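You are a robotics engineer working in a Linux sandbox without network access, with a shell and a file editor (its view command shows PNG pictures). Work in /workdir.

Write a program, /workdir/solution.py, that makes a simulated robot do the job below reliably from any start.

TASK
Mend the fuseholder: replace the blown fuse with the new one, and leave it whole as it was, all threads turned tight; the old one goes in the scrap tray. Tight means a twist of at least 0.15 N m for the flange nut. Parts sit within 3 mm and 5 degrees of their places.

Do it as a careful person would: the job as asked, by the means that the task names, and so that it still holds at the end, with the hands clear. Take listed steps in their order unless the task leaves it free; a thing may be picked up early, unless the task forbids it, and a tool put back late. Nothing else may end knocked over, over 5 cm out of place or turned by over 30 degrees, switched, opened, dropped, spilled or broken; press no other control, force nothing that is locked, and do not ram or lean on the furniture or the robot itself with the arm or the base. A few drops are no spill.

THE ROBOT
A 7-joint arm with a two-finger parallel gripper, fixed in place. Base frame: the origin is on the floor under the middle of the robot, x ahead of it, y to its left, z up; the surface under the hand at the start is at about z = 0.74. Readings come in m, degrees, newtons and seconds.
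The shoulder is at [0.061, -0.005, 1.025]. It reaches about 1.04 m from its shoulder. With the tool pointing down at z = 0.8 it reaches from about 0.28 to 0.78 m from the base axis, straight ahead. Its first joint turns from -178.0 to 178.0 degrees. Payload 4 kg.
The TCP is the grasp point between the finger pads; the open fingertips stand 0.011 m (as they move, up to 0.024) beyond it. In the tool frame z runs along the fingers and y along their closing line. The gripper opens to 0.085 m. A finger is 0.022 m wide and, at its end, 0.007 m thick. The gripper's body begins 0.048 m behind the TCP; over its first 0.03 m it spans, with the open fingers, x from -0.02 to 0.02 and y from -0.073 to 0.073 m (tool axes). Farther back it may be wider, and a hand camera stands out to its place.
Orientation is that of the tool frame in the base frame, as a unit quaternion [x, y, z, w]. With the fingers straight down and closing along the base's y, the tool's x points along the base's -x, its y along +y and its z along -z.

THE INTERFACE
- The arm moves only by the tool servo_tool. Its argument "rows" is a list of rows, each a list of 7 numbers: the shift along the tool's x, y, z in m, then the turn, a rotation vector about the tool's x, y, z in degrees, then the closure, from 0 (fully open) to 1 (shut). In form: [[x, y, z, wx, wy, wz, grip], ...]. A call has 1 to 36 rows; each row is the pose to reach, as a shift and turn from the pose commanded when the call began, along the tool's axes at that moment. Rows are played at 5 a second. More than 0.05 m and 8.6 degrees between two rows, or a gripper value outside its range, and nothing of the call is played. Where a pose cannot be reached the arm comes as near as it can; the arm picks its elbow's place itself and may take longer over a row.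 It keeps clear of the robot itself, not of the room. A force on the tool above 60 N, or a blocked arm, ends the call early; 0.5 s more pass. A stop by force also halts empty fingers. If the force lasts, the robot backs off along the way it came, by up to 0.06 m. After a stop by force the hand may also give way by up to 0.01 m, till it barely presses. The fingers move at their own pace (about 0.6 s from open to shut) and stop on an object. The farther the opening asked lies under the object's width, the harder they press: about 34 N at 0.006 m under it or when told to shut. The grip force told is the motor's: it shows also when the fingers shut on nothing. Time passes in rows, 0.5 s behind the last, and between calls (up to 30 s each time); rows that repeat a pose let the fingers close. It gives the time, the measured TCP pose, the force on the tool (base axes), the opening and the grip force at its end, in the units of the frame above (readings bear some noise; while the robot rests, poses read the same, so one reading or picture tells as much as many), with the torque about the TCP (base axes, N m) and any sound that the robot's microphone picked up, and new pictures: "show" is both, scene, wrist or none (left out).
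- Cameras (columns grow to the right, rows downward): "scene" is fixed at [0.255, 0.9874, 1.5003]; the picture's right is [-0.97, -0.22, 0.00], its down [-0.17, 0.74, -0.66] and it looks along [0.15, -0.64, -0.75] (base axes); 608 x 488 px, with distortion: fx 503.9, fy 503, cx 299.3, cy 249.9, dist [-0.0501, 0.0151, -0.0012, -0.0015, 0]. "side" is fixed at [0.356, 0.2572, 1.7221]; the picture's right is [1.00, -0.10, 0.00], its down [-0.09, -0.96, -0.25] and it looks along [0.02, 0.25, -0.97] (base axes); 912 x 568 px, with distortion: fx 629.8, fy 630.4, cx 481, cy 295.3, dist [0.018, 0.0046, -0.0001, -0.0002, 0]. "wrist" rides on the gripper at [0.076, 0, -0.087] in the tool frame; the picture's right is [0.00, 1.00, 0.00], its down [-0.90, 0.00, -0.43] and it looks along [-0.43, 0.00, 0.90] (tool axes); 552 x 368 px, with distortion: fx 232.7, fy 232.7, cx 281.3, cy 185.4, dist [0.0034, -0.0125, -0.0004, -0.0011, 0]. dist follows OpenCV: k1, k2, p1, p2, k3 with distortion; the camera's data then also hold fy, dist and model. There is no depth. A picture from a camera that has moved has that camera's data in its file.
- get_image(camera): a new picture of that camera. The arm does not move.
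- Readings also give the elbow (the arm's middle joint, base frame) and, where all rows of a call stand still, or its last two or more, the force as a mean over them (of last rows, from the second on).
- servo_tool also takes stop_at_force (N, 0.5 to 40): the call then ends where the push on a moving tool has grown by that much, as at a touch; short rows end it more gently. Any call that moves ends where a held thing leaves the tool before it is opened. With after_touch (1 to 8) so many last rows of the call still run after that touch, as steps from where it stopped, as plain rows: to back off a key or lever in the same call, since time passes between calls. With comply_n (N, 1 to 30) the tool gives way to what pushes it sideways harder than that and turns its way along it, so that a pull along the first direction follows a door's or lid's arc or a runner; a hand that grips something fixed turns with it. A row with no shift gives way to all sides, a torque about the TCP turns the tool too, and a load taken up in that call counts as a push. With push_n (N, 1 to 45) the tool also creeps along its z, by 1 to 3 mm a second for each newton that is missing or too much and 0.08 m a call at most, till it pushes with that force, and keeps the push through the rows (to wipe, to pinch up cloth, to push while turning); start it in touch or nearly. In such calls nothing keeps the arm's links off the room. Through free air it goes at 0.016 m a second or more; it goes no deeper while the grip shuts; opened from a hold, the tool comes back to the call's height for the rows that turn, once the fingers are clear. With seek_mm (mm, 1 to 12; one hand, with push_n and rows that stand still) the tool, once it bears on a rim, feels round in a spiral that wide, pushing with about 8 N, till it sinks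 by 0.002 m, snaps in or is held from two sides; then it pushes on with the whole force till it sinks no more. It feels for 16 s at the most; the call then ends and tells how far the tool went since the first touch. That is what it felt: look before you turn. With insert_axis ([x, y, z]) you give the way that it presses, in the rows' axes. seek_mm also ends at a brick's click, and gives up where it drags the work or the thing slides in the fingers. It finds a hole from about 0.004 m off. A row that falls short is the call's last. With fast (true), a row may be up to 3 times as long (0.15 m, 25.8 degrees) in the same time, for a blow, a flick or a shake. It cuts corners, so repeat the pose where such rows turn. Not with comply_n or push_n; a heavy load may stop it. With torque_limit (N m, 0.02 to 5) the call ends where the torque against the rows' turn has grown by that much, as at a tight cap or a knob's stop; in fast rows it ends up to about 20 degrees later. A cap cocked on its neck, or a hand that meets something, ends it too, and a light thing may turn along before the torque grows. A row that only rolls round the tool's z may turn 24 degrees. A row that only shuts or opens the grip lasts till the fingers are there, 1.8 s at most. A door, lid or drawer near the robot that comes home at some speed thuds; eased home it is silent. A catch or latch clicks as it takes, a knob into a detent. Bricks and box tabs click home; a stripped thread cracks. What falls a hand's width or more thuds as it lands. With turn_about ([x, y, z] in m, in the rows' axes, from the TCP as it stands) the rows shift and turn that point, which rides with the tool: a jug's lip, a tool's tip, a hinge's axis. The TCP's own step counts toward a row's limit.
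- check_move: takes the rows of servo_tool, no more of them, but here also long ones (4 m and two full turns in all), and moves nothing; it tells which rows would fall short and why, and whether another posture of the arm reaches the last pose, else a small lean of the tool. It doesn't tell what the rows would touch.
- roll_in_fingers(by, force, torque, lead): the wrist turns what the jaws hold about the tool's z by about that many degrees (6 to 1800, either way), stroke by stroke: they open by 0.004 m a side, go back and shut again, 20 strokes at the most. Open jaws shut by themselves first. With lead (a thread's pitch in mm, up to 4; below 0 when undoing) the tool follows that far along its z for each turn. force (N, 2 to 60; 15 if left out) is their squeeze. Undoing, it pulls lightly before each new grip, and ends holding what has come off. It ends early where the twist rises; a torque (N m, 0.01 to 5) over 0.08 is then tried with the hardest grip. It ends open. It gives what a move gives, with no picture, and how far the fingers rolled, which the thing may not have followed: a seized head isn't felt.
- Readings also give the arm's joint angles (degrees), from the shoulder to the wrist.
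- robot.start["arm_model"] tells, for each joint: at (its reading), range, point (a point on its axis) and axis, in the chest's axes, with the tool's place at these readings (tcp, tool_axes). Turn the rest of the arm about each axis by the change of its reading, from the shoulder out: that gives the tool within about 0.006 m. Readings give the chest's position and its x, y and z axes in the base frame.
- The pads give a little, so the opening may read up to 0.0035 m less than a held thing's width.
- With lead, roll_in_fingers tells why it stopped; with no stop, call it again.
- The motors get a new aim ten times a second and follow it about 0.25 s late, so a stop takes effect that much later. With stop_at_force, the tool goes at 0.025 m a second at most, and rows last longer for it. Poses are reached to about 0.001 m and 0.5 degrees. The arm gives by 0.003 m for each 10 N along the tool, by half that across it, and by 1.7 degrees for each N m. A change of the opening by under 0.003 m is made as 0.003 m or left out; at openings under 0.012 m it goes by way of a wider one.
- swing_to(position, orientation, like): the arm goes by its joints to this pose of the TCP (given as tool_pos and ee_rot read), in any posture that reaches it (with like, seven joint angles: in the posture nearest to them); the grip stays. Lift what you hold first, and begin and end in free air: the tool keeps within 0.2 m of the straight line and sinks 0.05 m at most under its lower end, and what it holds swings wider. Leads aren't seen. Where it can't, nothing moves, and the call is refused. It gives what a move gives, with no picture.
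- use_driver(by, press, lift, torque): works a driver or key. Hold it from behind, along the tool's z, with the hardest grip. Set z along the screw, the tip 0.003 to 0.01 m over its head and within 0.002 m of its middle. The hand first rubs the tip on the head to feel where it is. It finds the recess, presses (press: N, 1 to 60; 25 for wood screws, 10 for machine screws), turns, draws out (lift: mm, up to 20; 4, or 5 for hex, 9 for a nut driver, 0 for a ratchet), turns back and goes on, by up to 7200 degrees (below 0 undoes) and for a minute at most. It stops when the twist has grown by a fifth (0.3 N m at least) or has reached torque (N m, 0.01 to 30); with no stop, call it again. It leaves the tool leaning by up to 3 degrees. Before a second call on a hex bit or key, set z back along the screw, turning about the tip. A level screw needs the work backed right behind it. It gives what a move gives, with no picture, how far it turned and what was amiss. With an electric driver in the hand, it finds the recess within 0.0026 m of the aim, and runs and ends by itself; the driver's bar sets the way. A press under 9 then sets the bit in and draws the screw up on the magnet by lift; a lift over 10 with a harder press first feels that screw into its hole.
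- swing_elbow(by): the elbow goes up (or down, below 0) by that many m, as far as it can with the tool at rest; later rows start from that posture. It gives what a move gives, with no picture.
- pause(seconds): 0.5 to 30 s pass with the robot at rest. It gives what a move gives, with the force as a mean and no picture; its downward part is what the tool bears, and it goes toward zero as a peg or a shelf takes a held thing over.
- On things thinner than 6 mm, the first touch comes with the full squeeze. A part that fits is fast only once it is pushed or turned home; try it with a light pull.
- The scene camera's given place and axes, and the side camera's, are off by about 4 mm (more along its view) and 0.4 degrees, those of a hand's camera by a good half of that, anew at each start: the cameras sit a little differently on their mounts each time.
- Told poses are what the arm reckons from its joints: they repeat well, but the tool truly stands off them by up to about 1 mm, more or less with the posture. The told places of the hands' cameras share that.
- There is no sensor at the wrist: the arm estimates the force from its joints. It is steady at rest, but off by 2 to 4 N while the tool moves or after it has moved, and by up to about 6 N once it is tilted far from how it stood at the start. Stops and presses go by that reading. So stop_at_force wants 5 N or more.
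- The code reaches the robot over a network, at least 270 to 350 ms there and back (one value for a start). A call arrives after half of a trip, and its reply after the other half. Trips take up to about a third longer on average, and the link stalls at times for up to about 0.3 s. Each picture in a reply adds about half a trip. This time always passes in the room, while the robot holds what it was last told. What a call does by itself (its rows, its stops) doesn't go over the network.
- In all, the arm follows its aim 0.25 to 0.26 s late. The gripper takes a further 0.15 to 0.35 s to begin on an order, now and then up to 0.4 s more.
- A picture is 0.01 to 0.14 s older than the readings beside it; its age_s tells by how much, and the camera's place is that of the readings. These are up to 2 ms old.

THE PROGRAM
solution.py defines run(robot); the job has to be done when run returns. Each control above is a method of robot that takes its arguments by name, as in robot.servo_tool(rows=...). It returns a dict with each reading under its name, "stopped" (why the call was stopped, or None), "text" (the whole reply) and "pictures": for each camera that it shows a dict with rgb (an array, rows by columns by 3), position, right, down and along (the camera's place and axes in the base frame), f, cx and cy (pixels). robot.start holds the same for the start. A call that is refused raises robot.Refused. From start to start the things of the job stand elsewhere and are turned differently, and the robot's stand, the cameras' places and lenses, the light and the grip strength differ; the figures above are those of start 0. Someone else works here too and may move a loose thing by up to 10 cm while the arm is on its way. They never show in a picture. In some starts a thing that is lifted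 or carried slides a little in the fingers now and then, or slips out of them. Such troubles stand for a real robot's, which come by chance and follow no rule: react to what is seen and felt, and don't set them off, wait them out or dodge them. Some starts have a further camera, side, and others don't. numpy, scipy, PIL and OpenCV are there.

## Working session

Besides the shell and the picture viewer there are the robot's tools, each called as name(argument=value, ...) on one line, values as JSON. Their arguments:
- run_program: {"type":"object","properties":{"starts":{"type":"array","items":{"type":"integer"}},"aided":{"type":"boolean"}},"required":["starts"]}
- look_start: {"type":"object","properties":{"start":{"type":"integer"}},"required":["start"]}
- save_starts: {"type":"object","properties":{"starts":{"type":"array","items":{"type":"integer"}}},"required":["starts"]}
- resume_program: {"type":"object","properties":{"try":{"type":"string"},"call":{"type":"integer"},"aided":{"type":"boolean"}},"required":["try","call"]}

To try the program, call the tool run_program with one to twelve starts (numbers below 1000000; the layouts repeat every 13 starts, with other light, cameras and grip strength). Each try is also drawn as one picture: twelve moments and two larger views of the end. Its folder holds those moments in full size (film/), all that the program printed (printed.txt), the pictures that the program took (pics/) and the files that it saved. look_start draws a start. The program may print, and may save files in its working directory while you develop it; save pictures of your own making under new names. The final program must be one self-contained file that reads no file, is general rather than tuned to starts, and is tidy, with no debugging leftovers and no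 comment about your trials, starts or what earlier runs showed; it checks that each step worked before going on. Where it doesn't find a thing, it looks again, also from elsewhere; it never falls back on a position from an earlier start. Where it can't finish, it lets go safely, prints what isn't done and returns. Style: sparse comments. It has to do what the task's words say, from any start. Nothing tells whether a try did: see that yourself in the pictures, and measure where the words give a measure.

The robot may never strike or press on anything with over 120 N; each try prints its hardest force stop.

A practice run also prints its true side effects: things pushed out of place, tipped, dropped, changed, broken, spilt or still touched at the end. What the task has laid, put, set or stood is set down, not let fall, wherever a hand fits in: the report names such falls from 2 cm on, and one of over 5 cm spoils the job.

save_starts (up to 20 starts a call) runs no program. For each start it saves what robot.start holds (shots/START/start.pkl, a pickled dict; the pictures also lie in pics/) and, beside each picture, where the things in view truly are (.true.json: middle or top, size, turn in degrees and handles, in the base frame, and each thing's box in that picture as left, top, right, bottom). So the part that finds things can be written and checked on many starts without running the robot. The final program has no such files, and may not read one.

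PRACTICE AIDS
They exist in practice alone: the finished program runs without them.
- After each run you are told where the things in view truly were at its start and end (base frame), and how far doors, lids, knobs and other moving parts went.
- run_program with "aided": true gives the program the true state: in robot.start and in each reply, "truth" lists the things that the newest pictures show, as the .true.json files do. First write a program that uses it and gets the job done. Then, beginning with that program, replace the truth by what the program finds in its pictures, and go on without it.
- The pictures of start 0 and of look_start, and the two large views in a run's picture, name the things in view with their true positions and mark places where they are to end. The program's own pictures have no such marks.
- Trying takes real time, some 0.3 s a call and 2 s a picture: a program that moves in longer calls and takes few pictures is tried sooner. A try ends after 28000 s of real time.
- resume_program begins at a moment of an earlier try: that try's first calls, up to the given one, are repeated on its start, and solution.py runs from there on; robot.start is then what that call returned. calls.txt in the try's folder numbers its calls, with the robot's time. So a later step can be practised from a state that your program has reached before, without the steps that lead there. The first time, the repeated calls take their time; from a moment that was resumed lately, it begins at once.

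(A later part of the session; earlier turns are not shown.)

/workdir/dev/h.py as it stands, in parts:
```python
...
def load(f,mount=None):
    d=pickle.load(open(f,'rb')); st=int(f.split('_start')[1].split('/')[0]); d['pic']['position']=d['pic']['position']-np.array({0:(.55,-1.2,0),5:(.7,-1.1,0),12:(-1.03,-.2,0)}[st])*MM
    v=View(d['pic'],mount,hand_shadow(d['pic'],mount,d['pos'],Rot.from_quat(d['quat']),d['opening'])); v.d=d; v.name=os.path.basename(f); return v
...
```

```bash
cd /workdir && cat src/b_parts.py && cat dev/build.py && cat dev/h.py
```

```text
def ramp(x, low, high):
    return np.clip((x - low) / (high - low), 0, 1)


def shades(rgb):
    r, g, b = np.moveaxis(np.log(rgb + 8), -1, 0)
    red, warm = ramp(r - g, 0.55, 0.75), ramp(r - b, 0.15, 0.35)
    tan = warm * (1 - red)
    return {'red': red, 'not red': 1 - red, 'tan': tan, 'not tan': 1 - tan,
            'grey': (1 - warm) * ramp(g, 3.2, 3.7), 'yellow': ramp(2 * g - r - b, 0.2, 0.4)}


def level_grid(centre, radius, extent, cell, avoid):
    half = int((radius / MM + extent) / cell) + 1
    ticks = np.arange(-half, half + 1) * cell * MM
    grid = centre + np.dstack([*np.meshgrid(ticks, ticks), np.zeros((len(ticks),) * 2)])
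    allowed = np.linalg.norm(grid - centre, axis=-1) <= radius
    for pose, length, width in avoid:
        allowed &= np.any(np.abs(pose.local(grid)[..., :2]) > (length / 2, width / 2), -1)
    return ticks, grid, allowed


def match(view, part, centre, radius, avoid=()):
    """Best match of a part's outline on the level of centre, whatever it lies on, as (score, pose)."""
    outline, cell = part.outline, part.cell / 2
    pad = int(np.hypot(*outline[:, :2].T).max() / cell) + 2
    _, grid, allowed = level_grid(centre, radius, pad * cell, cell, avoid)
    looks, which = np.unique(outline[:, [4, 6, 7, 8]], axis=0, return_inverse=True)
    slopes = []
    for height, *tone in looks:
        pixels = view.project(grid + height * MM * Z)
        colours = cv2.GaussianBlur(view.sample(view.rgb, pixels), (0, 0), 1.0)
        fall = -np.array(np.gradient(colours @ np.float32(tone))[::-1]) / (colours.mean(-1) + 20)
        slopes.append(np.float32(fall / (np.hypot(*fall) + 0.03) * view.sample(view.clear, pixels)))
    best = 0.0, None
    for yaw in np.arange(0, part.period, part.notch / 2):
        turn = np.array([heading(yaw)[:2], heading(yaw + 90)[:2]])
        cols, rows = np.int32(np.round(outline[:, :2] @ turn / cell)).T + pad
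        kernels = np.zeros((len(looks), 2 * pad + 1, 2 * pad + 1, 2), np.float32)
        np.add.at(kernels, (which.ravel(), rows, cols), outline[:, 2:4] @ turn / len(outline))
        score = allowed * sum(cv2.filter2D(slope[k], -1, kernel[..., k]) for slope, kernel in zip(slopes, kernels) for k in (0, 1))
        if score.max() > best[0]:
            best = float(score.max()), Pose(grid[np.unravel_index(np.argmax(score), score.shape)], yaw)
    return best


def search(view, part, centre, radius, avoid=()):
    """Best match of a part's coloured patches on the level of centre, as (score, pose)."""
    extent = max(np.hypot(abs(u) + l / 2, abs(v) + w / 2) for _, u, v, _, l, w, _ in part.patches)
    ticks, grid, allowed = level_grid(centre, radius, extent, part.cell, avoid)
    half = len(ticks) // 2
    maps = {'allowed': np.float32(allowed)}
    for height in {patch[3] for patch in part.patches}:
        pixels = view.project(grid + height * MM * Z)
        seen, known = shades(view.sample(view.rgb, pixels)), view.sample(view.clear, pixels)
        for shade, *_ in filter(lambda patch: patch[3] == height, part.patches):
            maps[shade, height] = seen[shade] * known + (0.8 if shade.startswith('not') else 0.4) * (1 - known)
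    best = 0.0, None
    for yaw in np.arange(0, part.period, part.notch):
        turn = cv2.getRotationMatrix2D((half, half), float(yaw), 1)
        turned = {key: cv2.warpAffine(image, turn, grid.shape[:2]) for key, image in maps.items()}
        score = turned['allowed']
        for shade, u, v, height, length, width, weight in part.patches:
            share = cv2.blur(turned[shade, height], [2 * int(size / part.cell / 2) + 1 for size in (length, width)])
            score *= np.roll(np.maximum(share, 0) ** weight, (-round(v / part.cell), -round(u / part.cell)), (0, 1))
        if score.max() > best[0]:
            rows, cols = np.nonzero(score >= 0.99 * score.max())
            pick = np.argsort(rows + cols)[len(rows) // 2]
            best = float(score.max()), Pose(centre + ticks[cols[pick]] * heading(yaw) + ticks[rows[pick]] * heading(yaw + 90), yaw)
    return best


def surround(shade, height, length, width, band=8):
    return ([(shade, 0, s * (width + band) / 2, height, length, band, 1) for s in (-1, 1)]
            + [(shade, s * (length + band) / 2, 0, height, band, width, 0.5) for s in (-1, 1)])


@dataclass
class Part:
    """Shape of a thing in mm, from the middle of its foot. A patch is (shade, u, v, height, length, width, weight)."""
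    name: str
    patches: list
    outline: np.ndarray = None
    cell: float = 3.0
    notch: float = 6.0
    period: float = 180.0
    width: float = 0.0
    grip: float = 0.0


BOARD = Part('board', [('tan', 0, s * 42, 0, 285, 24, 1) for s in (-1, 1)] + [('yellow', 0, -41, 0, 100, 14, 0.5)] + surround('not tan', 0, 320, 140),
             np.vstack([box(0, 0, 298.5, 119, 0, -14, WARM, step=5), box(0, -41, 110.2, 22.4, 0, 0, YELLOW, step=3)]),
             cell=5, notch=4, period=360)
BASE = np.vstack([box(0, 0, 116.6, 42.6, 11, 0, DARK, 'ns', step=3)] + [box(0, s * 14, 116.6, 14, 11, 0, DARK, 'ew') for s in (-1, 1)])
TRAY = Part('scrap tray', [('red', 0, 0, 15, 120, 75, 1)] + surround('not red', 15, 142, 97),
            box(0, 0, 130, 85, 22, 8, RED, step=4, trim=12), cell=4)
DRIVER = Part('nut driver', [('yellow', 0, 0, h, 14, 14, 1) for h in (80, 100, 118)] + [('tan', 0, 0, 20, 40, 40, 1)], cell=4, period=1)
COVER = Part('cover', [('tan', 0, 0, 36, 110, 36, 2)] + surround('not tan', 36, 125, 50),
             np.vstack([box(0, 0, 116.5, 42.6, 36, 36, WARM, 'ns', step=3), box(0, 0, 116.5, 42.6, 36, 36, WARM, 'ew', step=1.5)]),
             width=43.3, grip=32)
BLADES = np.vstack([box(0, 0, 81.8, 18.6, 4, 2.5, WARM, 'ew', step=1.5)] + [box(s * 28, 0, 26, 18.6, 4, 2.5, WARM, 'ns') for s in (-1, 1)]
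                   + [ring(s * 31, 0, -3.6, 4, 2.5, WARM) for s in (-1, 1)])
WINDOW = np.vstack([box(0, 0, 25.8, 10.6, 14, 14, DARK, 'ns')] + [box(0, s * 3.5, 25.8, 3.6, 14, 14, DARK, 'ew', 0.5, 1) for s in (-1, 1)])
NEW_FUSE = Part('new fuse', [('tan', s * 30, 0, 4, 16, 12, 1) for s in (-1, 1)] + [('grey', 0, 0, 8, 26, 22, 0.3)]
                + [('not tan', s * 36, t * 18, 4, 28, 8, 1) for s in (-1, 1) for t in (-1, 1)]
                + [('not tan', s * 50, 0, 4, 8, 26, 1) for s in (-1, 1)],
                np.vstack([BLADES, WINDOW]), cell=2, notch=10, width=22.1, grip=27)
NUT = Part('nut', [],
           np.vstack([ring(0, 0, 3, 10.5, 10.5, DARK, 24), ring(0, 0, 5.3, 10.5, 10.5, GREY, 18), ring(0, 0, 7, 1.5, 0, GREY, 18)]),
           cell=1.2, period=1, width=10.0, grip=29)
import glob,sys
s='\n\n'.join(open(f).read() for f in sorted(glob.glob('/workdir/src/[a-z]_*.py')))
open('/workdir/dev/lib.py','w').write(s)
if len(sys.argv)>1:
    open('/workdir/solution.py','w').write(s+''.join('\n\n'+open(f).read() for f in sys.argv[1:] if f!='final'))
import sys,pickle,glob,json,os
sys.path.insert(0,'/workdir/dev')
from lib import *
np.set_printoptions(precision=2,suppress=True,linewidth=200)
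def load(f,mount=None):
    d=pickle.load(open(f,'rb')); st=int(f.split('_start')[1].split('/')[0]); d['pic']['position']=d['pic']['position']-np.array({0:(.55,-1.2,0),5:(.7,-1.1,0),12:(-1.03,-.2,0)}[st])*MM
    v=View(d['pic'],mount,hand_shadow(d['pic'],mount,d['pos'],Rot.from_quat(d['quat']),d['opening'])); v.d=d; v.name=os.path.basename(f); return v
def draw(v,model=None,pose=None,sc=2,reach=2):
    im=v.rgb.copy(); im[v.clear<.5]=im[v.clear<.5]*.7+(0,50,0); im=cv2.resize(np.uint8(im),None,fx=sc,fy=sc,interpolation=cv2.INTER_CUBIC)
    if model is not None:
        l,s,a,n=v.edges(model,pose,reach); q=v.project(pose.p+l@pose.axes.T*MM)
        for p0,p1,aa in zip(q,s,a):
            e=abs((p0-p1)@aa); cv2.circle(im,tuple(np.int32((p0+.5)*sc*16-8)),12,(0,255,0) if e<.5 else (0,200,255) if e<1 else (255,0,255),-1,cv2.LINE_AA,4)
    return im
def mont(ims,cols,out='/tmp/m.png'):
    h=max(i.shape[0] for i in ims);w=max(i.shape[1] for i in ims);W=np.zeros((h*((len(ims)+cols-1)//cols),w*cols,3),np.uint8)
    for k,i in enumerate(ims): W[k//cols*h:k//cols*h+i.shape[0],k%cols*w:k%cols*w+i.shape[1]]=i
    cv2.imwrite(out,W[...,::-1])
MO={0:[-1.26,0.27,0.24,-0.19,0.09,-0.21],5:[2.46,-0.95,1.76,-0.24,-0.19,-0.03],12:[-1.44,-0.61,-2.31,-0.11,-0.4,-0.09]}
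```

```bash
cd /workdir && cat dev/base.py && cat dev/explore1.py
```

```text
import numpy as np, cv2, pickle
from scipy.spatial.transform import Rotation as Rot
np.set_printoptions(precision=4, suppress=True)
Z = np.array([0, 0, 1.0])

def down(yaw, pitch=0.0):
    return Rot.from_euler('ZY', [yaw, 180 - pitch], degrees=True)

def heading(deg):
    return np.array([np.cos(np.radians(deg)), np.sin(np.radians(deg)), 0.0])

def wrap(a, period=360.0):
    return (a + period / 2) % period - period / 2

class Arm:
    def __init__(self, robot):
        self.r = robot
        self.read(robot.start)
        self.grip = float(np.clip(1 - self.opening / 0.0853, 0, 1)) if self.last['grip_force'] < 5 else 1.0
        self.p = self.pos.copy()
        ahead = -self.rot.apply([1, 0, 0])
        yaw = np.degrees(np.arctan2(ahead[1], ahead[0]))
        az = np.degrees(np.arctan2(self.p[1], self.p[0]))
        guess = az - 180 + self.last['joint angles'][6]
        self.yaw, self.pitch = guess + wrap(yaw - guess), float(np.degrees(np.arcsin(ahead[2])))
        self.R = down(self.yaw, self.pitch)
    def read(self, rep):
        self.last = rep
        self.pos = np.array(rep['tool_pos'], float)
        self.rot = Rot.from_quat(rep['ee_rot'])
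        self.f = np.array(rep['contact_force'], float)
        self.opening = rep['opening']
        return rep
    def play(self, poses, **kw):
        """poses: list of (p, yaw, pitch, grip)"""
        rows = []
        for p, yaw, pitch, g in poses:
            w = (self.R.inv() * down(yaw, pitch)).as_rotvec(degrees=True)
            rows.append([float(v) for v in (*self.R.inv().apply(p - self.p), *w, g)])
        rep = self.read(self.r.servo_tool(rows=rows, **kw))
        if 'out of reach' in rep['text']: print('SHORT', extra(rep))
        p, yaw, pitch, self.grip = poses[-1]
        if np.linalg.norm(self.pos - p) > 0.006 and not rep['stopped']: p = self.pos.copy()
        if rep['stopped'] or 'push_n' in kw:
            ahead = -self.rot.apply([1, 0, 0])
            y = np.degrees(np.arctan2(ahead[1], ahead[0]))
            if abs(yaw - self.yaw) > 1e-6: yaw = yaw + wrap(y - yaw)
            d = p - self.p
            if 'push_n' in kw: p = self.pos.copy()
            elif np.linalg.norm(d) > 1e-6:
                p = self.p + d * np.clip((self.pos - self.p) @ d / (d @ d), 0, 1)
        self.p, self.yaw, self.pitch = np.array(p, float), yaw, pitch
        self.R = down(yaw, pitch)
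        return rep
    def move(self, p=None, yaw=None, pitch=0.0, step=0.03, ang=8.0, hold=0, **kw):
        p = self.p if p is None else np.array(p, float)
        yaw = self.yaw if yaw is None else yaw
        a, b = np.r_[self.p, self.yaw, self.pitch], np.r_[p, yaw, pitch]
        n = max(1, int(np.ceil(max(np.linalg.norm((b - a)[:3]) / step, np.linalg.norm((b - a)[3:]) / ang))))
        poses = [a + (b - a) * k / n for k in range(1, n + 1)] + [b] * hold
        poses = [(q[:3], q[3], q[4], self.grip) for q in poses]
        for i in range(0, len(poses), 21):
            rep = self.play(poses[i:i + 21], **kw)
            if rep['stopped']: break
        return rep
    def jaws(self, opening, **kw):
        return self.play([(self.p, self.yaw, self.pitch, float(np.clip(1 - opening / 0.085, 0, 1)))], **kw)
    def pic(self, cam='wrist'):
        self.shot = self.r.get_image(camera=cam)
        return self.shot['pictures'][cam]
    def say(self, tag=''):
        l = self.last
        yerr = (self.rot * self.R.inv()).as_rotvec(degrees=True)[2]
        print(tag, 't', l['clock'], 'p', self.pos, 'err', ((self.pos - self.p) * 1000).round(1), 'yaw %.1f%+.1f' % (self.yaw, yerr), 'F', self.f, 'Mz', l['moment'][2], 'op', l['opening'], 'gf', l['grip_force'], ('STOP ' + l['stopped'][:60]) if l['stopped'] else '', extra(l))

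def extra(rep):
    skip = ('clock','tool_pos','ee_rot','contact_force','moment','opening','grip_force','joint angles','elbow','chest','joints allow','mean force', 'stopped in row')
    return ' | '.join(l for l in rep['text'].split('\n') if not l.startswith(skip))

def truth(rep, *names):
    for t in rep.get('truth', []):
        if any(n in t['name'] for n in names): print('    T', t['name'], t.get('centre'), t.get('yaw'), t.get('tilt'), t.get('foot_top_z'))

def G(op): return float(np.clip(1 - op / 0.085, 0, 1))

def twist(a, pivot, seq, **kw):
    """seq: (yaw, z, grip) about a vertical axis through pivot."""
    off = a.R.inv().apply(np.r_[pivot[:2] - a.p[:2], 0])
    rows = [[0.0, 0.0, float(a.p[2] - z), 0.0, 0.0, float(a.yaw - y), float(g)] for y, z, g in seq]
    rep = a.read(a.r.servo_tool(rows=rows, turn_about=[float(v) for v in off], **kw))
    if rep['stopped']:
        a.say('twist stopped'); raise SystemExit
    a.yaw, z, a.grip = seq[-1]
    a.R = down(a.yaw)
    a.p = np.r_[(np.r_[pivot[:2], 0] - a.R.apply(off))[:2], z]
    return rep

def strokes(a, S, y0, y1, z, dz, n):
    m = int(np.ceil(abs(y1 - y0) / 23))
    one = lambda z: ([(y0, z, 1.0)] + [(y, z + dz, 1.0) for y in np.linspace(y0, y1, m + 1)[1:]] + [(y1, z + dz, 1.0), (y1, z + dz, G(0.016))]
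                     + [(y, z + dz, G(0.016)) for y in np.linspace(y1, y0, m + 1)[1:]] + [(y0, z + dz, G(0.016))])
    per = 36 // len(one(z))
    while n > 0:
        seq = []
        for k in range(min(per, n)):
            seq += one(z); z += dz
        n -= per
        twist(a, S, seq); a.say('strokes')

import numpy as np, cv2, pickle
from scipy.spatial.transform import Rotation as Rot
np.set_printoptions(precision=4, suppress=True)
Z = np.array([0, 0, 1.0])

def down(yaw, pitch=0.0):
    return Rot.from_euler('ZY', [yaw, 180 - pitch], degrees=True)

def heading(deg):
    return np.array([np.cos(np.radians(deg)), np.sin(np.radians(deg)), 0.0])

def wrap(a, period=360.0):
    return (a + period / 2) % period - period / 2

class Arm:
    def __init__(self, robot):
        self.r = robot
        self.read(robot.start)
        self.grip = float(np.clip(1 - self.opening / 0.0853, 0, 1)) if self.last['grip_force'] < 5 else 1.0
        self.p = self.pos.copy()
        ahead = -self.rot.apply([1, 0, 0])
        yaw = np.degrees(np.arctan2(ahead[1], ahead[0]))
        az = np.degrees(np.arctan2(self.p[1], self.p[0]))
        guess = az - 180 + self.last['joint angles'][6]
        self.yaw, self.pitch = guess + wrap(yaw - guess), float(np.degrees(np.arcsin(ahead[2])))
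        self.R = down(self.yaw, self.pitch)
    def read(self, rep):
        self.last = rep
        self.pos = np.array(rep['tool_pos'], float)
        self.rot = Rot.from_quat(rep['ee_rot'])
        self.f = np.array(rep['contact_force'], float)
        self.opening = rep['opening']
        return rep
    def play(self, poses, **kw):
        """poses: list of (p, yaw, pitch, grip)"""
        rows = []
        for p, yaw, pitch, g in poses:
            w = (self.R.inv() * down(yaw, pitch)).as_rotvec(degrees=True)
            rows.append([float(v) for v in (*self.R.inv().apply(p - self.p), *w, g)])
        rep = self.read(self.r.servo_tool(rows=rows, **kw))
        if 'out of reach' in rep['text']: print('SHORT', extra(rep))
        p, yaw, pitch, self.grip = poses[-1]
        if np.linalg.norm(self.pos - p) > 0.006 and not rep['stopped']: p = self.pos.copy()
        if rep['stopped'] or 'push_n' in kw:
            ahead = -self.rot.apply([1, 0, 0])
            y = np.degrees(np.arctan2(ahead[1], ahead[0]))
            if abs(yaw - self.yaw) > 1e-6: yaw = yaw + wrap(y - yaw)
            d = p - self.p
            if 'push_n' in kw: p = self.pos.copy()
            elif np.linalg.norm(d) > 1e-6:
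                p = self.p + d * np.clip((self.pos - self.p) @ d / (d @ d), 0, 1)
        self.p, self.yaw, self.pitch = np.array(p, float), yaw, pitch
        self.R = down(yaw, pitch)
        return rep
    def move(self, p=None, yaw=None, pitch=0.0, step=0.03, ang=8.0, hold=0, **kw):
        p = self.p if p is None else np.array(p, float)
        yaw = self.yaw if yaw is None else yaw
        a, b = np.r_[self.p, self.yaw, self.pitch], np.r_[p, yaw, pitch]
        n = max(1, int(np.ceil(max(np.linalg.norm((b - a)[:3]) / step, np.linalg.norm((b - a)[3:]) / ang))))
        poses = [a + (b - a) * k / n for k in range(1, n + 1)] + [b] * hold
        poses = [(q[:3], q[3], q[4], self.grip) for q in poses]
        for i in range(0, len(poses), 21):
            rep = self.play(poses[i:i + 21], **kw)
            if rep['stopped']: break
        return rep
    def jaws(self, opening, **kw):
        return self.play([(self.p, self.yaw, self.pitch, float(np.clip(1 - opening / 0.085, 0, 1)))], **kw)
    def pic(self, cam='wrist'):
        self.shot = self.r.get_image(camera=cam)
        return self.shot['pictures'][cam]
    def say(self, tag=''):
        l = self.last
        yerr = (self.rot * self.R.inv()).as_rotvec(degrees=True)[2]
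        print(tag, 't', l['clock'], 'p', self.pos, 'err', ((self.pos - self.p) * 1000).round(1), 'yaw %.1f%+.1f' % (self.yaw, yerr), 'F', self.f, 'Mz', l['moment'][2], 'op', l['opening'], 'gf', l['grip_force'], ('STOP ' + l['stopped'][:60]) if l['stopped'] else '', extra(l))

def extra(rep):
    skip = ('clock','tool_pos','ee_rot','contact_force','moment','opening','grip_force','joint angles','elbow','chest','joints allow','mean force', 'stopped in row')
    return ' | '.join(l for l in rep['text'].split('\n') if not l.startswith(skip))

def truth(rep, *names):
    for t in rep.get('truth', []):
        if any(n in t['name'] for n in names): print('    T', t['name'], t.get('centre'), t.get('yaw'), t.get('tilt'), t.get('foot_top_z'))

def G(op): return float(np.clip(1 - op / 0.085, 0, 1))

def twist(a, pivot, seq, **kw):
    """seq: (yaw, z, grip) about a vertical axis through pivot."""
    off = a.R.inv().apply(np.r_[pivot[:2] - a.p[:2], 0])
    rows = [[0.0, 0.0, float(a.p[2] - z), 0.0, 0.0, float(a.yaw - y), float(g)] for y, z, g in seq]
    rep = a.read(a.r.servo_tool(rows=rows, turn_about=[float(v) for v in off], **kw))
    if rep['stopped']:
        a.say('twist stopped'); raise SystemExit
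    a.yaw, z, a.grip = seq[-1]
    a.R = down(a.yaw)
    a.p = np.r_[(np.r_[pivot[:2], 0] - a.R.apply(off))[:2], z]
    return rep

def strokes(a, S, y0, y1, z, dz, n):
    m = int(np.ceil(abs(y1 - y0) / 23))
    one = lambda z: ([(y0, z, 1.0)] + [(y, z + dz, 1.0) for y in np.linspace(y0, y1, m + 1)[1:]] + [(y1, z + dz, 1.0), (y1, z + dz, G(0.016))]
                     + [(y, z + dz, G(0.016)) for y in np.linspace(y1, y0, m + 1)[1:]] + [(y0, z + dz, G(0.016))])
    per = 36 // len(one(z))
    while n > 0:
        seq = []
        for k in range(min(per, n)):
            seq += one(z); z += dz
        n -= per
        twist(a, S, seq); a.say('strokes')

def run(robot):
    a = Arm(robot)
    T = {}
    for t in robot.start['truth']:
        if 'centre' in t or t['name'] not in T: T.setdefault(t['name'], []).append(t)
    c = lambda t: np.r_[t.get('centre', t.get('top'))[:2], 0]
    H = np.mean([c(t) for k in ('flange nut', 'amber cover') for t in T[k]], 0)
    psi = T['amber cover'][0]['yaw']; U = heading(psi); V = heading(psi + 90)
    def snap(tag, *names):
        pic = a.pic(); snap.n = getattr(snap, 'n', 0) + 1; print('PIC', snap.n, tag, a.last['clock']); truth(a.shot, *names)
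        pickle.dump(dict(pic=pic, pos=a.pos, quat=a.rot.as_quat(), opening=a.opening, truth=a.shot.get('truth'), yaw=a.yaw), open('s%02d_%s.pkl' % (snap.n, tag.replace(' ', '_')), 'wb'))
    def put(P, yaw, z0, z1):
        a.move(P + z0*Z, yaw); a.move(P + z1*Z, yaw, step=0.004, stop_at_force=6); a.say('put')
    a.move(H - 0.15*V + 0.98*Z, psi); snap('survey')
    a.move(H - 0.05*V + 0.90*Z, psi - 90); snap('board')
    a.move(H - 0.04*V + 0.88*Z, psi - 180); snap('board')
    a.move(H - 0.02*V + 0.88*Z, psi); snap('board')
    a.jaws(0.06); a.move(H + 0.84*Z); a.move(H + 0.797*Z, psi, step=0.015); a.jaws(0); snap('cover gripped')
    a.move(H + 0.81*Z, psi, step=0.004); a.move(H + 0.835*Z, psi); snap('cover held')
    P = H - 0.115*V
    a.move(P + 0.835*Z); put(P, psi, 0.78, 0.765); a.jaws(0.06); a.move(P + 0.85*Z); snap('cover down', 'cover')
    a.jaws(0.016)
    a.move(H + 0.84*Z); snap('open holder')
    for s in (-1, 1):
        S = H + s*0.031*U
        a.move(S + s*0.005*heading(psi - 30) + 0.83*Z, psi - 30)
        a.move(np.r_[a.p[:2], 0.8088], step=0.007)
        strokes(a, S, psi - 30, psi + 30, 0.8088, 0.00014, 33); snap('short done', 'flange')
        z = 0.8135
        a.move(S + z*Z)
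        for k in range(14):
            twist(a, S, [(a.yaw, z, 1.0)] + [(y, z + 0.0002, 1.0) for y in np.linspace(psi - 30, psi + 30, 4)[1:]]); a.say('turn')
            z0 = a.pos[2]
            a.move(S + (z + 0.005)*Z); a.say('pull')
            if a.pos[2] - z0 > 0.003: break
            a.move(S + z*Z); twist(a, S, [(a.yaw, z, G(0.016))] + [(y, z, G(0.016)) for y in np.linspace(psi + 30, psi - 30, 4)[1:]])
        a.move(S + 0.825*Z); snap('nut held', 'flange')
        Q = H + s*0.085*U - 0.036*V
        a.move(Q + 0.825*Z, psi); put(Q, psi, 0.79, 0.775); snap('nut put'); a.jaws(0.03); a.move(Q + 0.81*Z); snap('nut down', 'flange')
        a.move(Q + 0.83*Z); a.jaws(0.016)
    a.move(H + 0.83*Z); a.jaws(0.04); snap('no nuts')
    a.move(H + 0.803*Z, step=0.007); a.say(); a.jaws(0); a.say('fuse'); snap('old gripped')
    a.move(H + 0.825*Z, step=0.004); a.say(); snap('old held', 'blown')
    a.move(H + 0.84*Z)
    t = T['scrap tray'][0]; P = c(t)
    a.move(P + 0.84*Z, t['yaw']); snap('over tray')
    put(P, t['yaw'], 0.78, 0.76); a.jaws(0.034); a.move(P + 0.86*Z); snap('in tray', 'blown')
    a.move(H + 0.86*Z, psi); a.move(H + 0.83*Z); snap('empty holder'); a.move(H + 0.86*Z)
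    t = T['new fuse'][0]; P = c(t); az = np.degrees(np.arctan2(P[1], P[0]))
    y = az - 110 + wrap(t['yaw'] - az + 110, 180)
    a.jaws(0.045); a.move(P + 0.86*Z, y); snap('new fuse', 'new'); a.move(P + 0.81*Z, y); snap('new fuse', 'new')
    a.move(P + 0.767*Z, step=0.01); a.jaws(0); a.say('new'); snap('new gripped')
    a.move(P + 0.83*Z); snap('new held', 'new')
    a.move(H + 0.83*Z, psi); snap('new over', 'new')
```

```bash
cd /workdir && python -c "
import pickle,json
d=pickle.load(open('shots/0/start.pkl','rb'))
for k,v in d.items():
    if k=='pictures':
        for c,p in v.items(): print(c,{a:(b if a!='rgb' else b.shape) for a,b in p.items()})
    else: print(k,v)
"; ls shots/0 runs runs/016_start5; cat shots/0/*scene*.true.json | head -80; cat dev/t_coarse.py
```

```text
stopped None
text clock: 0.0
tool_pos: [0.4835, 0.2484, 1.033]
ee_rot: [0.0, 1.0, 0.0, 0.001]
contact_force: [0.0, 0.0, 0.0]
moment: [0.0, 0.0, 0.0]
opening: 0.0853
grip_force: 0.0
joint angles: [16.2, 27.7, -23.4, 75.0, 10.8, 79.5, 140.9]
elbow: [0.247, 0.0479, 1.3989]
chest position: [-0.0001, 0.0002, 1.0247]
chest axes: [[1.0, -0.0002, 0.0], [0.0002, 1.0, 0.0], [0.0, 0.0, 1.0]]
clock 0.0
tool_pos [0.4835, 0.2484, 1.033]
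ee_rot [0.0, 1.0, 0.0, 0.001]
contact_force [0.0, 0.0, 0.0]
moment [0.0, 0.0, 0.0]
opening 0.0853
grip_force 0.0
joint angles [16.2, 27.7, -23.4, 75.0, 10.8, 79.5, 140.9]
elbow [0.247, 0.0479, 1.3989]
chest position [-0.0001, 0.0002, 1.0247]
chest axes [[1.0, -0.0002, 0.0], [0.0002, 1.0, 0.0], [0.0, 0.0, 1.0]]
scene {'position': array([0.255 , 0.9874, 1.5003]), 'right': array([-0.9747, -0.2237,  0.    ]), 'down': array([-0.1689,  0.7357, -0.6559]), 'along': array([ 0.1467, -0.6393, -0.7548]), 'f': 503.9, 'cx': 299.3, 'cy': 249.9, 'fy': 503.0, 'dist': array([-0.0501,  0.0151, -0.0012, -0.0015,  0.    ]), 'model': 'radial', 'age_s': 0.072, 'rgb': (488, 608, 3)}
wrist {'position': array([0.4082, 0.2473, 1.1199]), 'right': array([ 4.e-04,  1.e+00, -2.e-04]), 'down': array([ 9.031e-01, -3.000e-04,  4.294e-01]), 'along': array([ 4.294e-01, -3.000e-04, -9.031e-01]), 'f': 232.7, 'cx': 281.3, 'cy': 185.4, 'fy': 232.7, 'dist': array([ 0.0034, -0.0125, -0.0004, -0.0011,  0.    ]), 'model': 'radial', 'age_s': 0.066, 'rgb': (368, 552, 3)}
side {'position': array([0.356 , 0.2572, 1.7221]), 'right': array([ 0.9954, -0.0963,  0.    ]), 'down': array([-0.0932, -0.9628, -0.2538]), 'along': array([ 0.0244,  0.2526, -0.9673]), 'f': 629.8, 'cx': 481.0, 'cy': 295.3, 'fy': 630.4, 'dist': array([ 0.018 ,  0.0046, -0.0001, -0.0002,  0.    ]), 'model': 'radial', 'age_s': 0.076, 'rgb': (568, 912, 3)}
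arm_model {'at': [16.15, 27.68, -23.39, 74.98, 10.84, 79.45, 140.88], 'range': [[-175.0, 175.0], [-126.0, 126.0], [-175.0, 175.0], [2.0, 145.0], [-175.0, 175.0], [-117.0, 117.0], [-175.0, 175.0]], 'point': [[0.06, 0.0, -0.1284], [0.0615, -0.0052, 0.0], [0.1571, 0.0159, 0.1863], [0.2472, 0.0481, 0.3738], [0.4025, 0.1824, 0.337], [0.4832, 0.2482, 0.3177], [0.4832, 0.2483, 0.1502]], 'axis': [[0.0, 0.0, 1.0], [-0.2782, 0.9605, 0.0], [-0.4462, -0.1292, -0.8856], [-0.593, 0.7838, 0.1844], [-0.763, -0.6202, 0.1822], [-0.6308, 0.7759, -0.0006], [-0.001, -0.0001, 1.0]], 'slides': [False, False, False, False, False, False, False], 'tcp': [0.4834, 0.2483, 0.0082], 'tool_axes': [[-1.0, 0.0002, -0.001], [0.0002, 1.0, 0.0001], [0.001, 0.0001, -1.0]]}
runs:
002_start0
003_start0
004_start0
005_start0
006_start0
007_start0
008_start0
009_start0
010_start0
011_start0
012_start0
013_start0
014_start0
015_start0
016_start0
016_start12
016_start5
017_start5
018_start5

runs/016_start5:
calls.txt
film
film.png
pics
printed.txt
s01_survey.pkl
s02_board.pkl
s03_board.pkl
s04_board.pkl
s05_cover_gripped.pkl
s06_cover_held.pkl
s07_cover_down.pkl
s08_open_holder.pkl
s09_short_done.pkl
s10_nut_held.pkl
s11_nut_put.pkl
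s12_nut_down.pkl
s13_short_done.pkl
s14_nut_held.pkl
s15_nut_put.pkl
s16_nut_down.pkl
s17_no_nuts.pkl
s18_old_gripped.pkl
s19_old_held.pkl
s20_over_tray.pkl
s21_in_tray.pkl
s22_empty_holder.pkl
s23_new_fuse.pkl
s24_new_fuse.pkl
s25_new_gripped.pkl
s26_new_held.pkl
s27_new_over.pkl
solution.py

shots/0:
pics
start.pkl
from h import *
import time
for i in map(int,sys.argv[1:]) if len(sys.argv)>1 else range(13):
    s=pickle.load(open(f'/workdir/shots/{i}/start.pkl','rb')); T={}
    for f in glob.glob(f'/workdir/shots/{i}/pics/*.true.json'):
        for t in json.load(open(f))['things']:
            t.setdefault('centre',t.get('top')); T[t['name']]=t
    B=Pose([*T['amber cover']['centre'][:2],.755],T['amber cover']['yaw']); T.setdefault('nut driver',dict(centre=B.at(225,95),yaw=0))
    for cam,p in s['pictures'].items():
        v=View(p,None,hand_shadow(p,None,np.array(s['tool_pos']),Rot.from_quat(s['ee_rot']),s['opening']) if cam=='wrist' else None); o=''; t0=time.time()
        for part,k,c,r in ((BOARD,'amber cover',np.array([.4,.15,.755]),.7),(TRAY,'scrap tray',B.at(0,0,-15),.5),(NEW_FUSE,'new fuse',B.at(0,0,-15),.5),(DRIVER,'nut driver',B.at(0,0,-15),.5)):
            av=[] if part is BOARD else [(B,300,120)]
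            sc,q=search(v,part,c,r,av); tp=Pose([*T[k]['centre'][:2],c[2]],T[k]['yaw'])
            s2,_=search(v,part,c,r,av+[(tp,100,100)] if part is not BOARD else [(tp,300,150)])
            o+='| %s %.2f (%.2f) %4.0f %4.0f '%(part.name[:5],sc,s2,np.linalg.norm((q.p-tp.p)[:2])*1000 if q else -1,wrap(q.yaw-tp.yaw,part.period) if q else 0)
        print('%2d'%i,cam[:4],o,'%.0fs'%(time.time()-t0),flush=True)cat: 'shots/0/*scene*.true.json': No such file or directory
```

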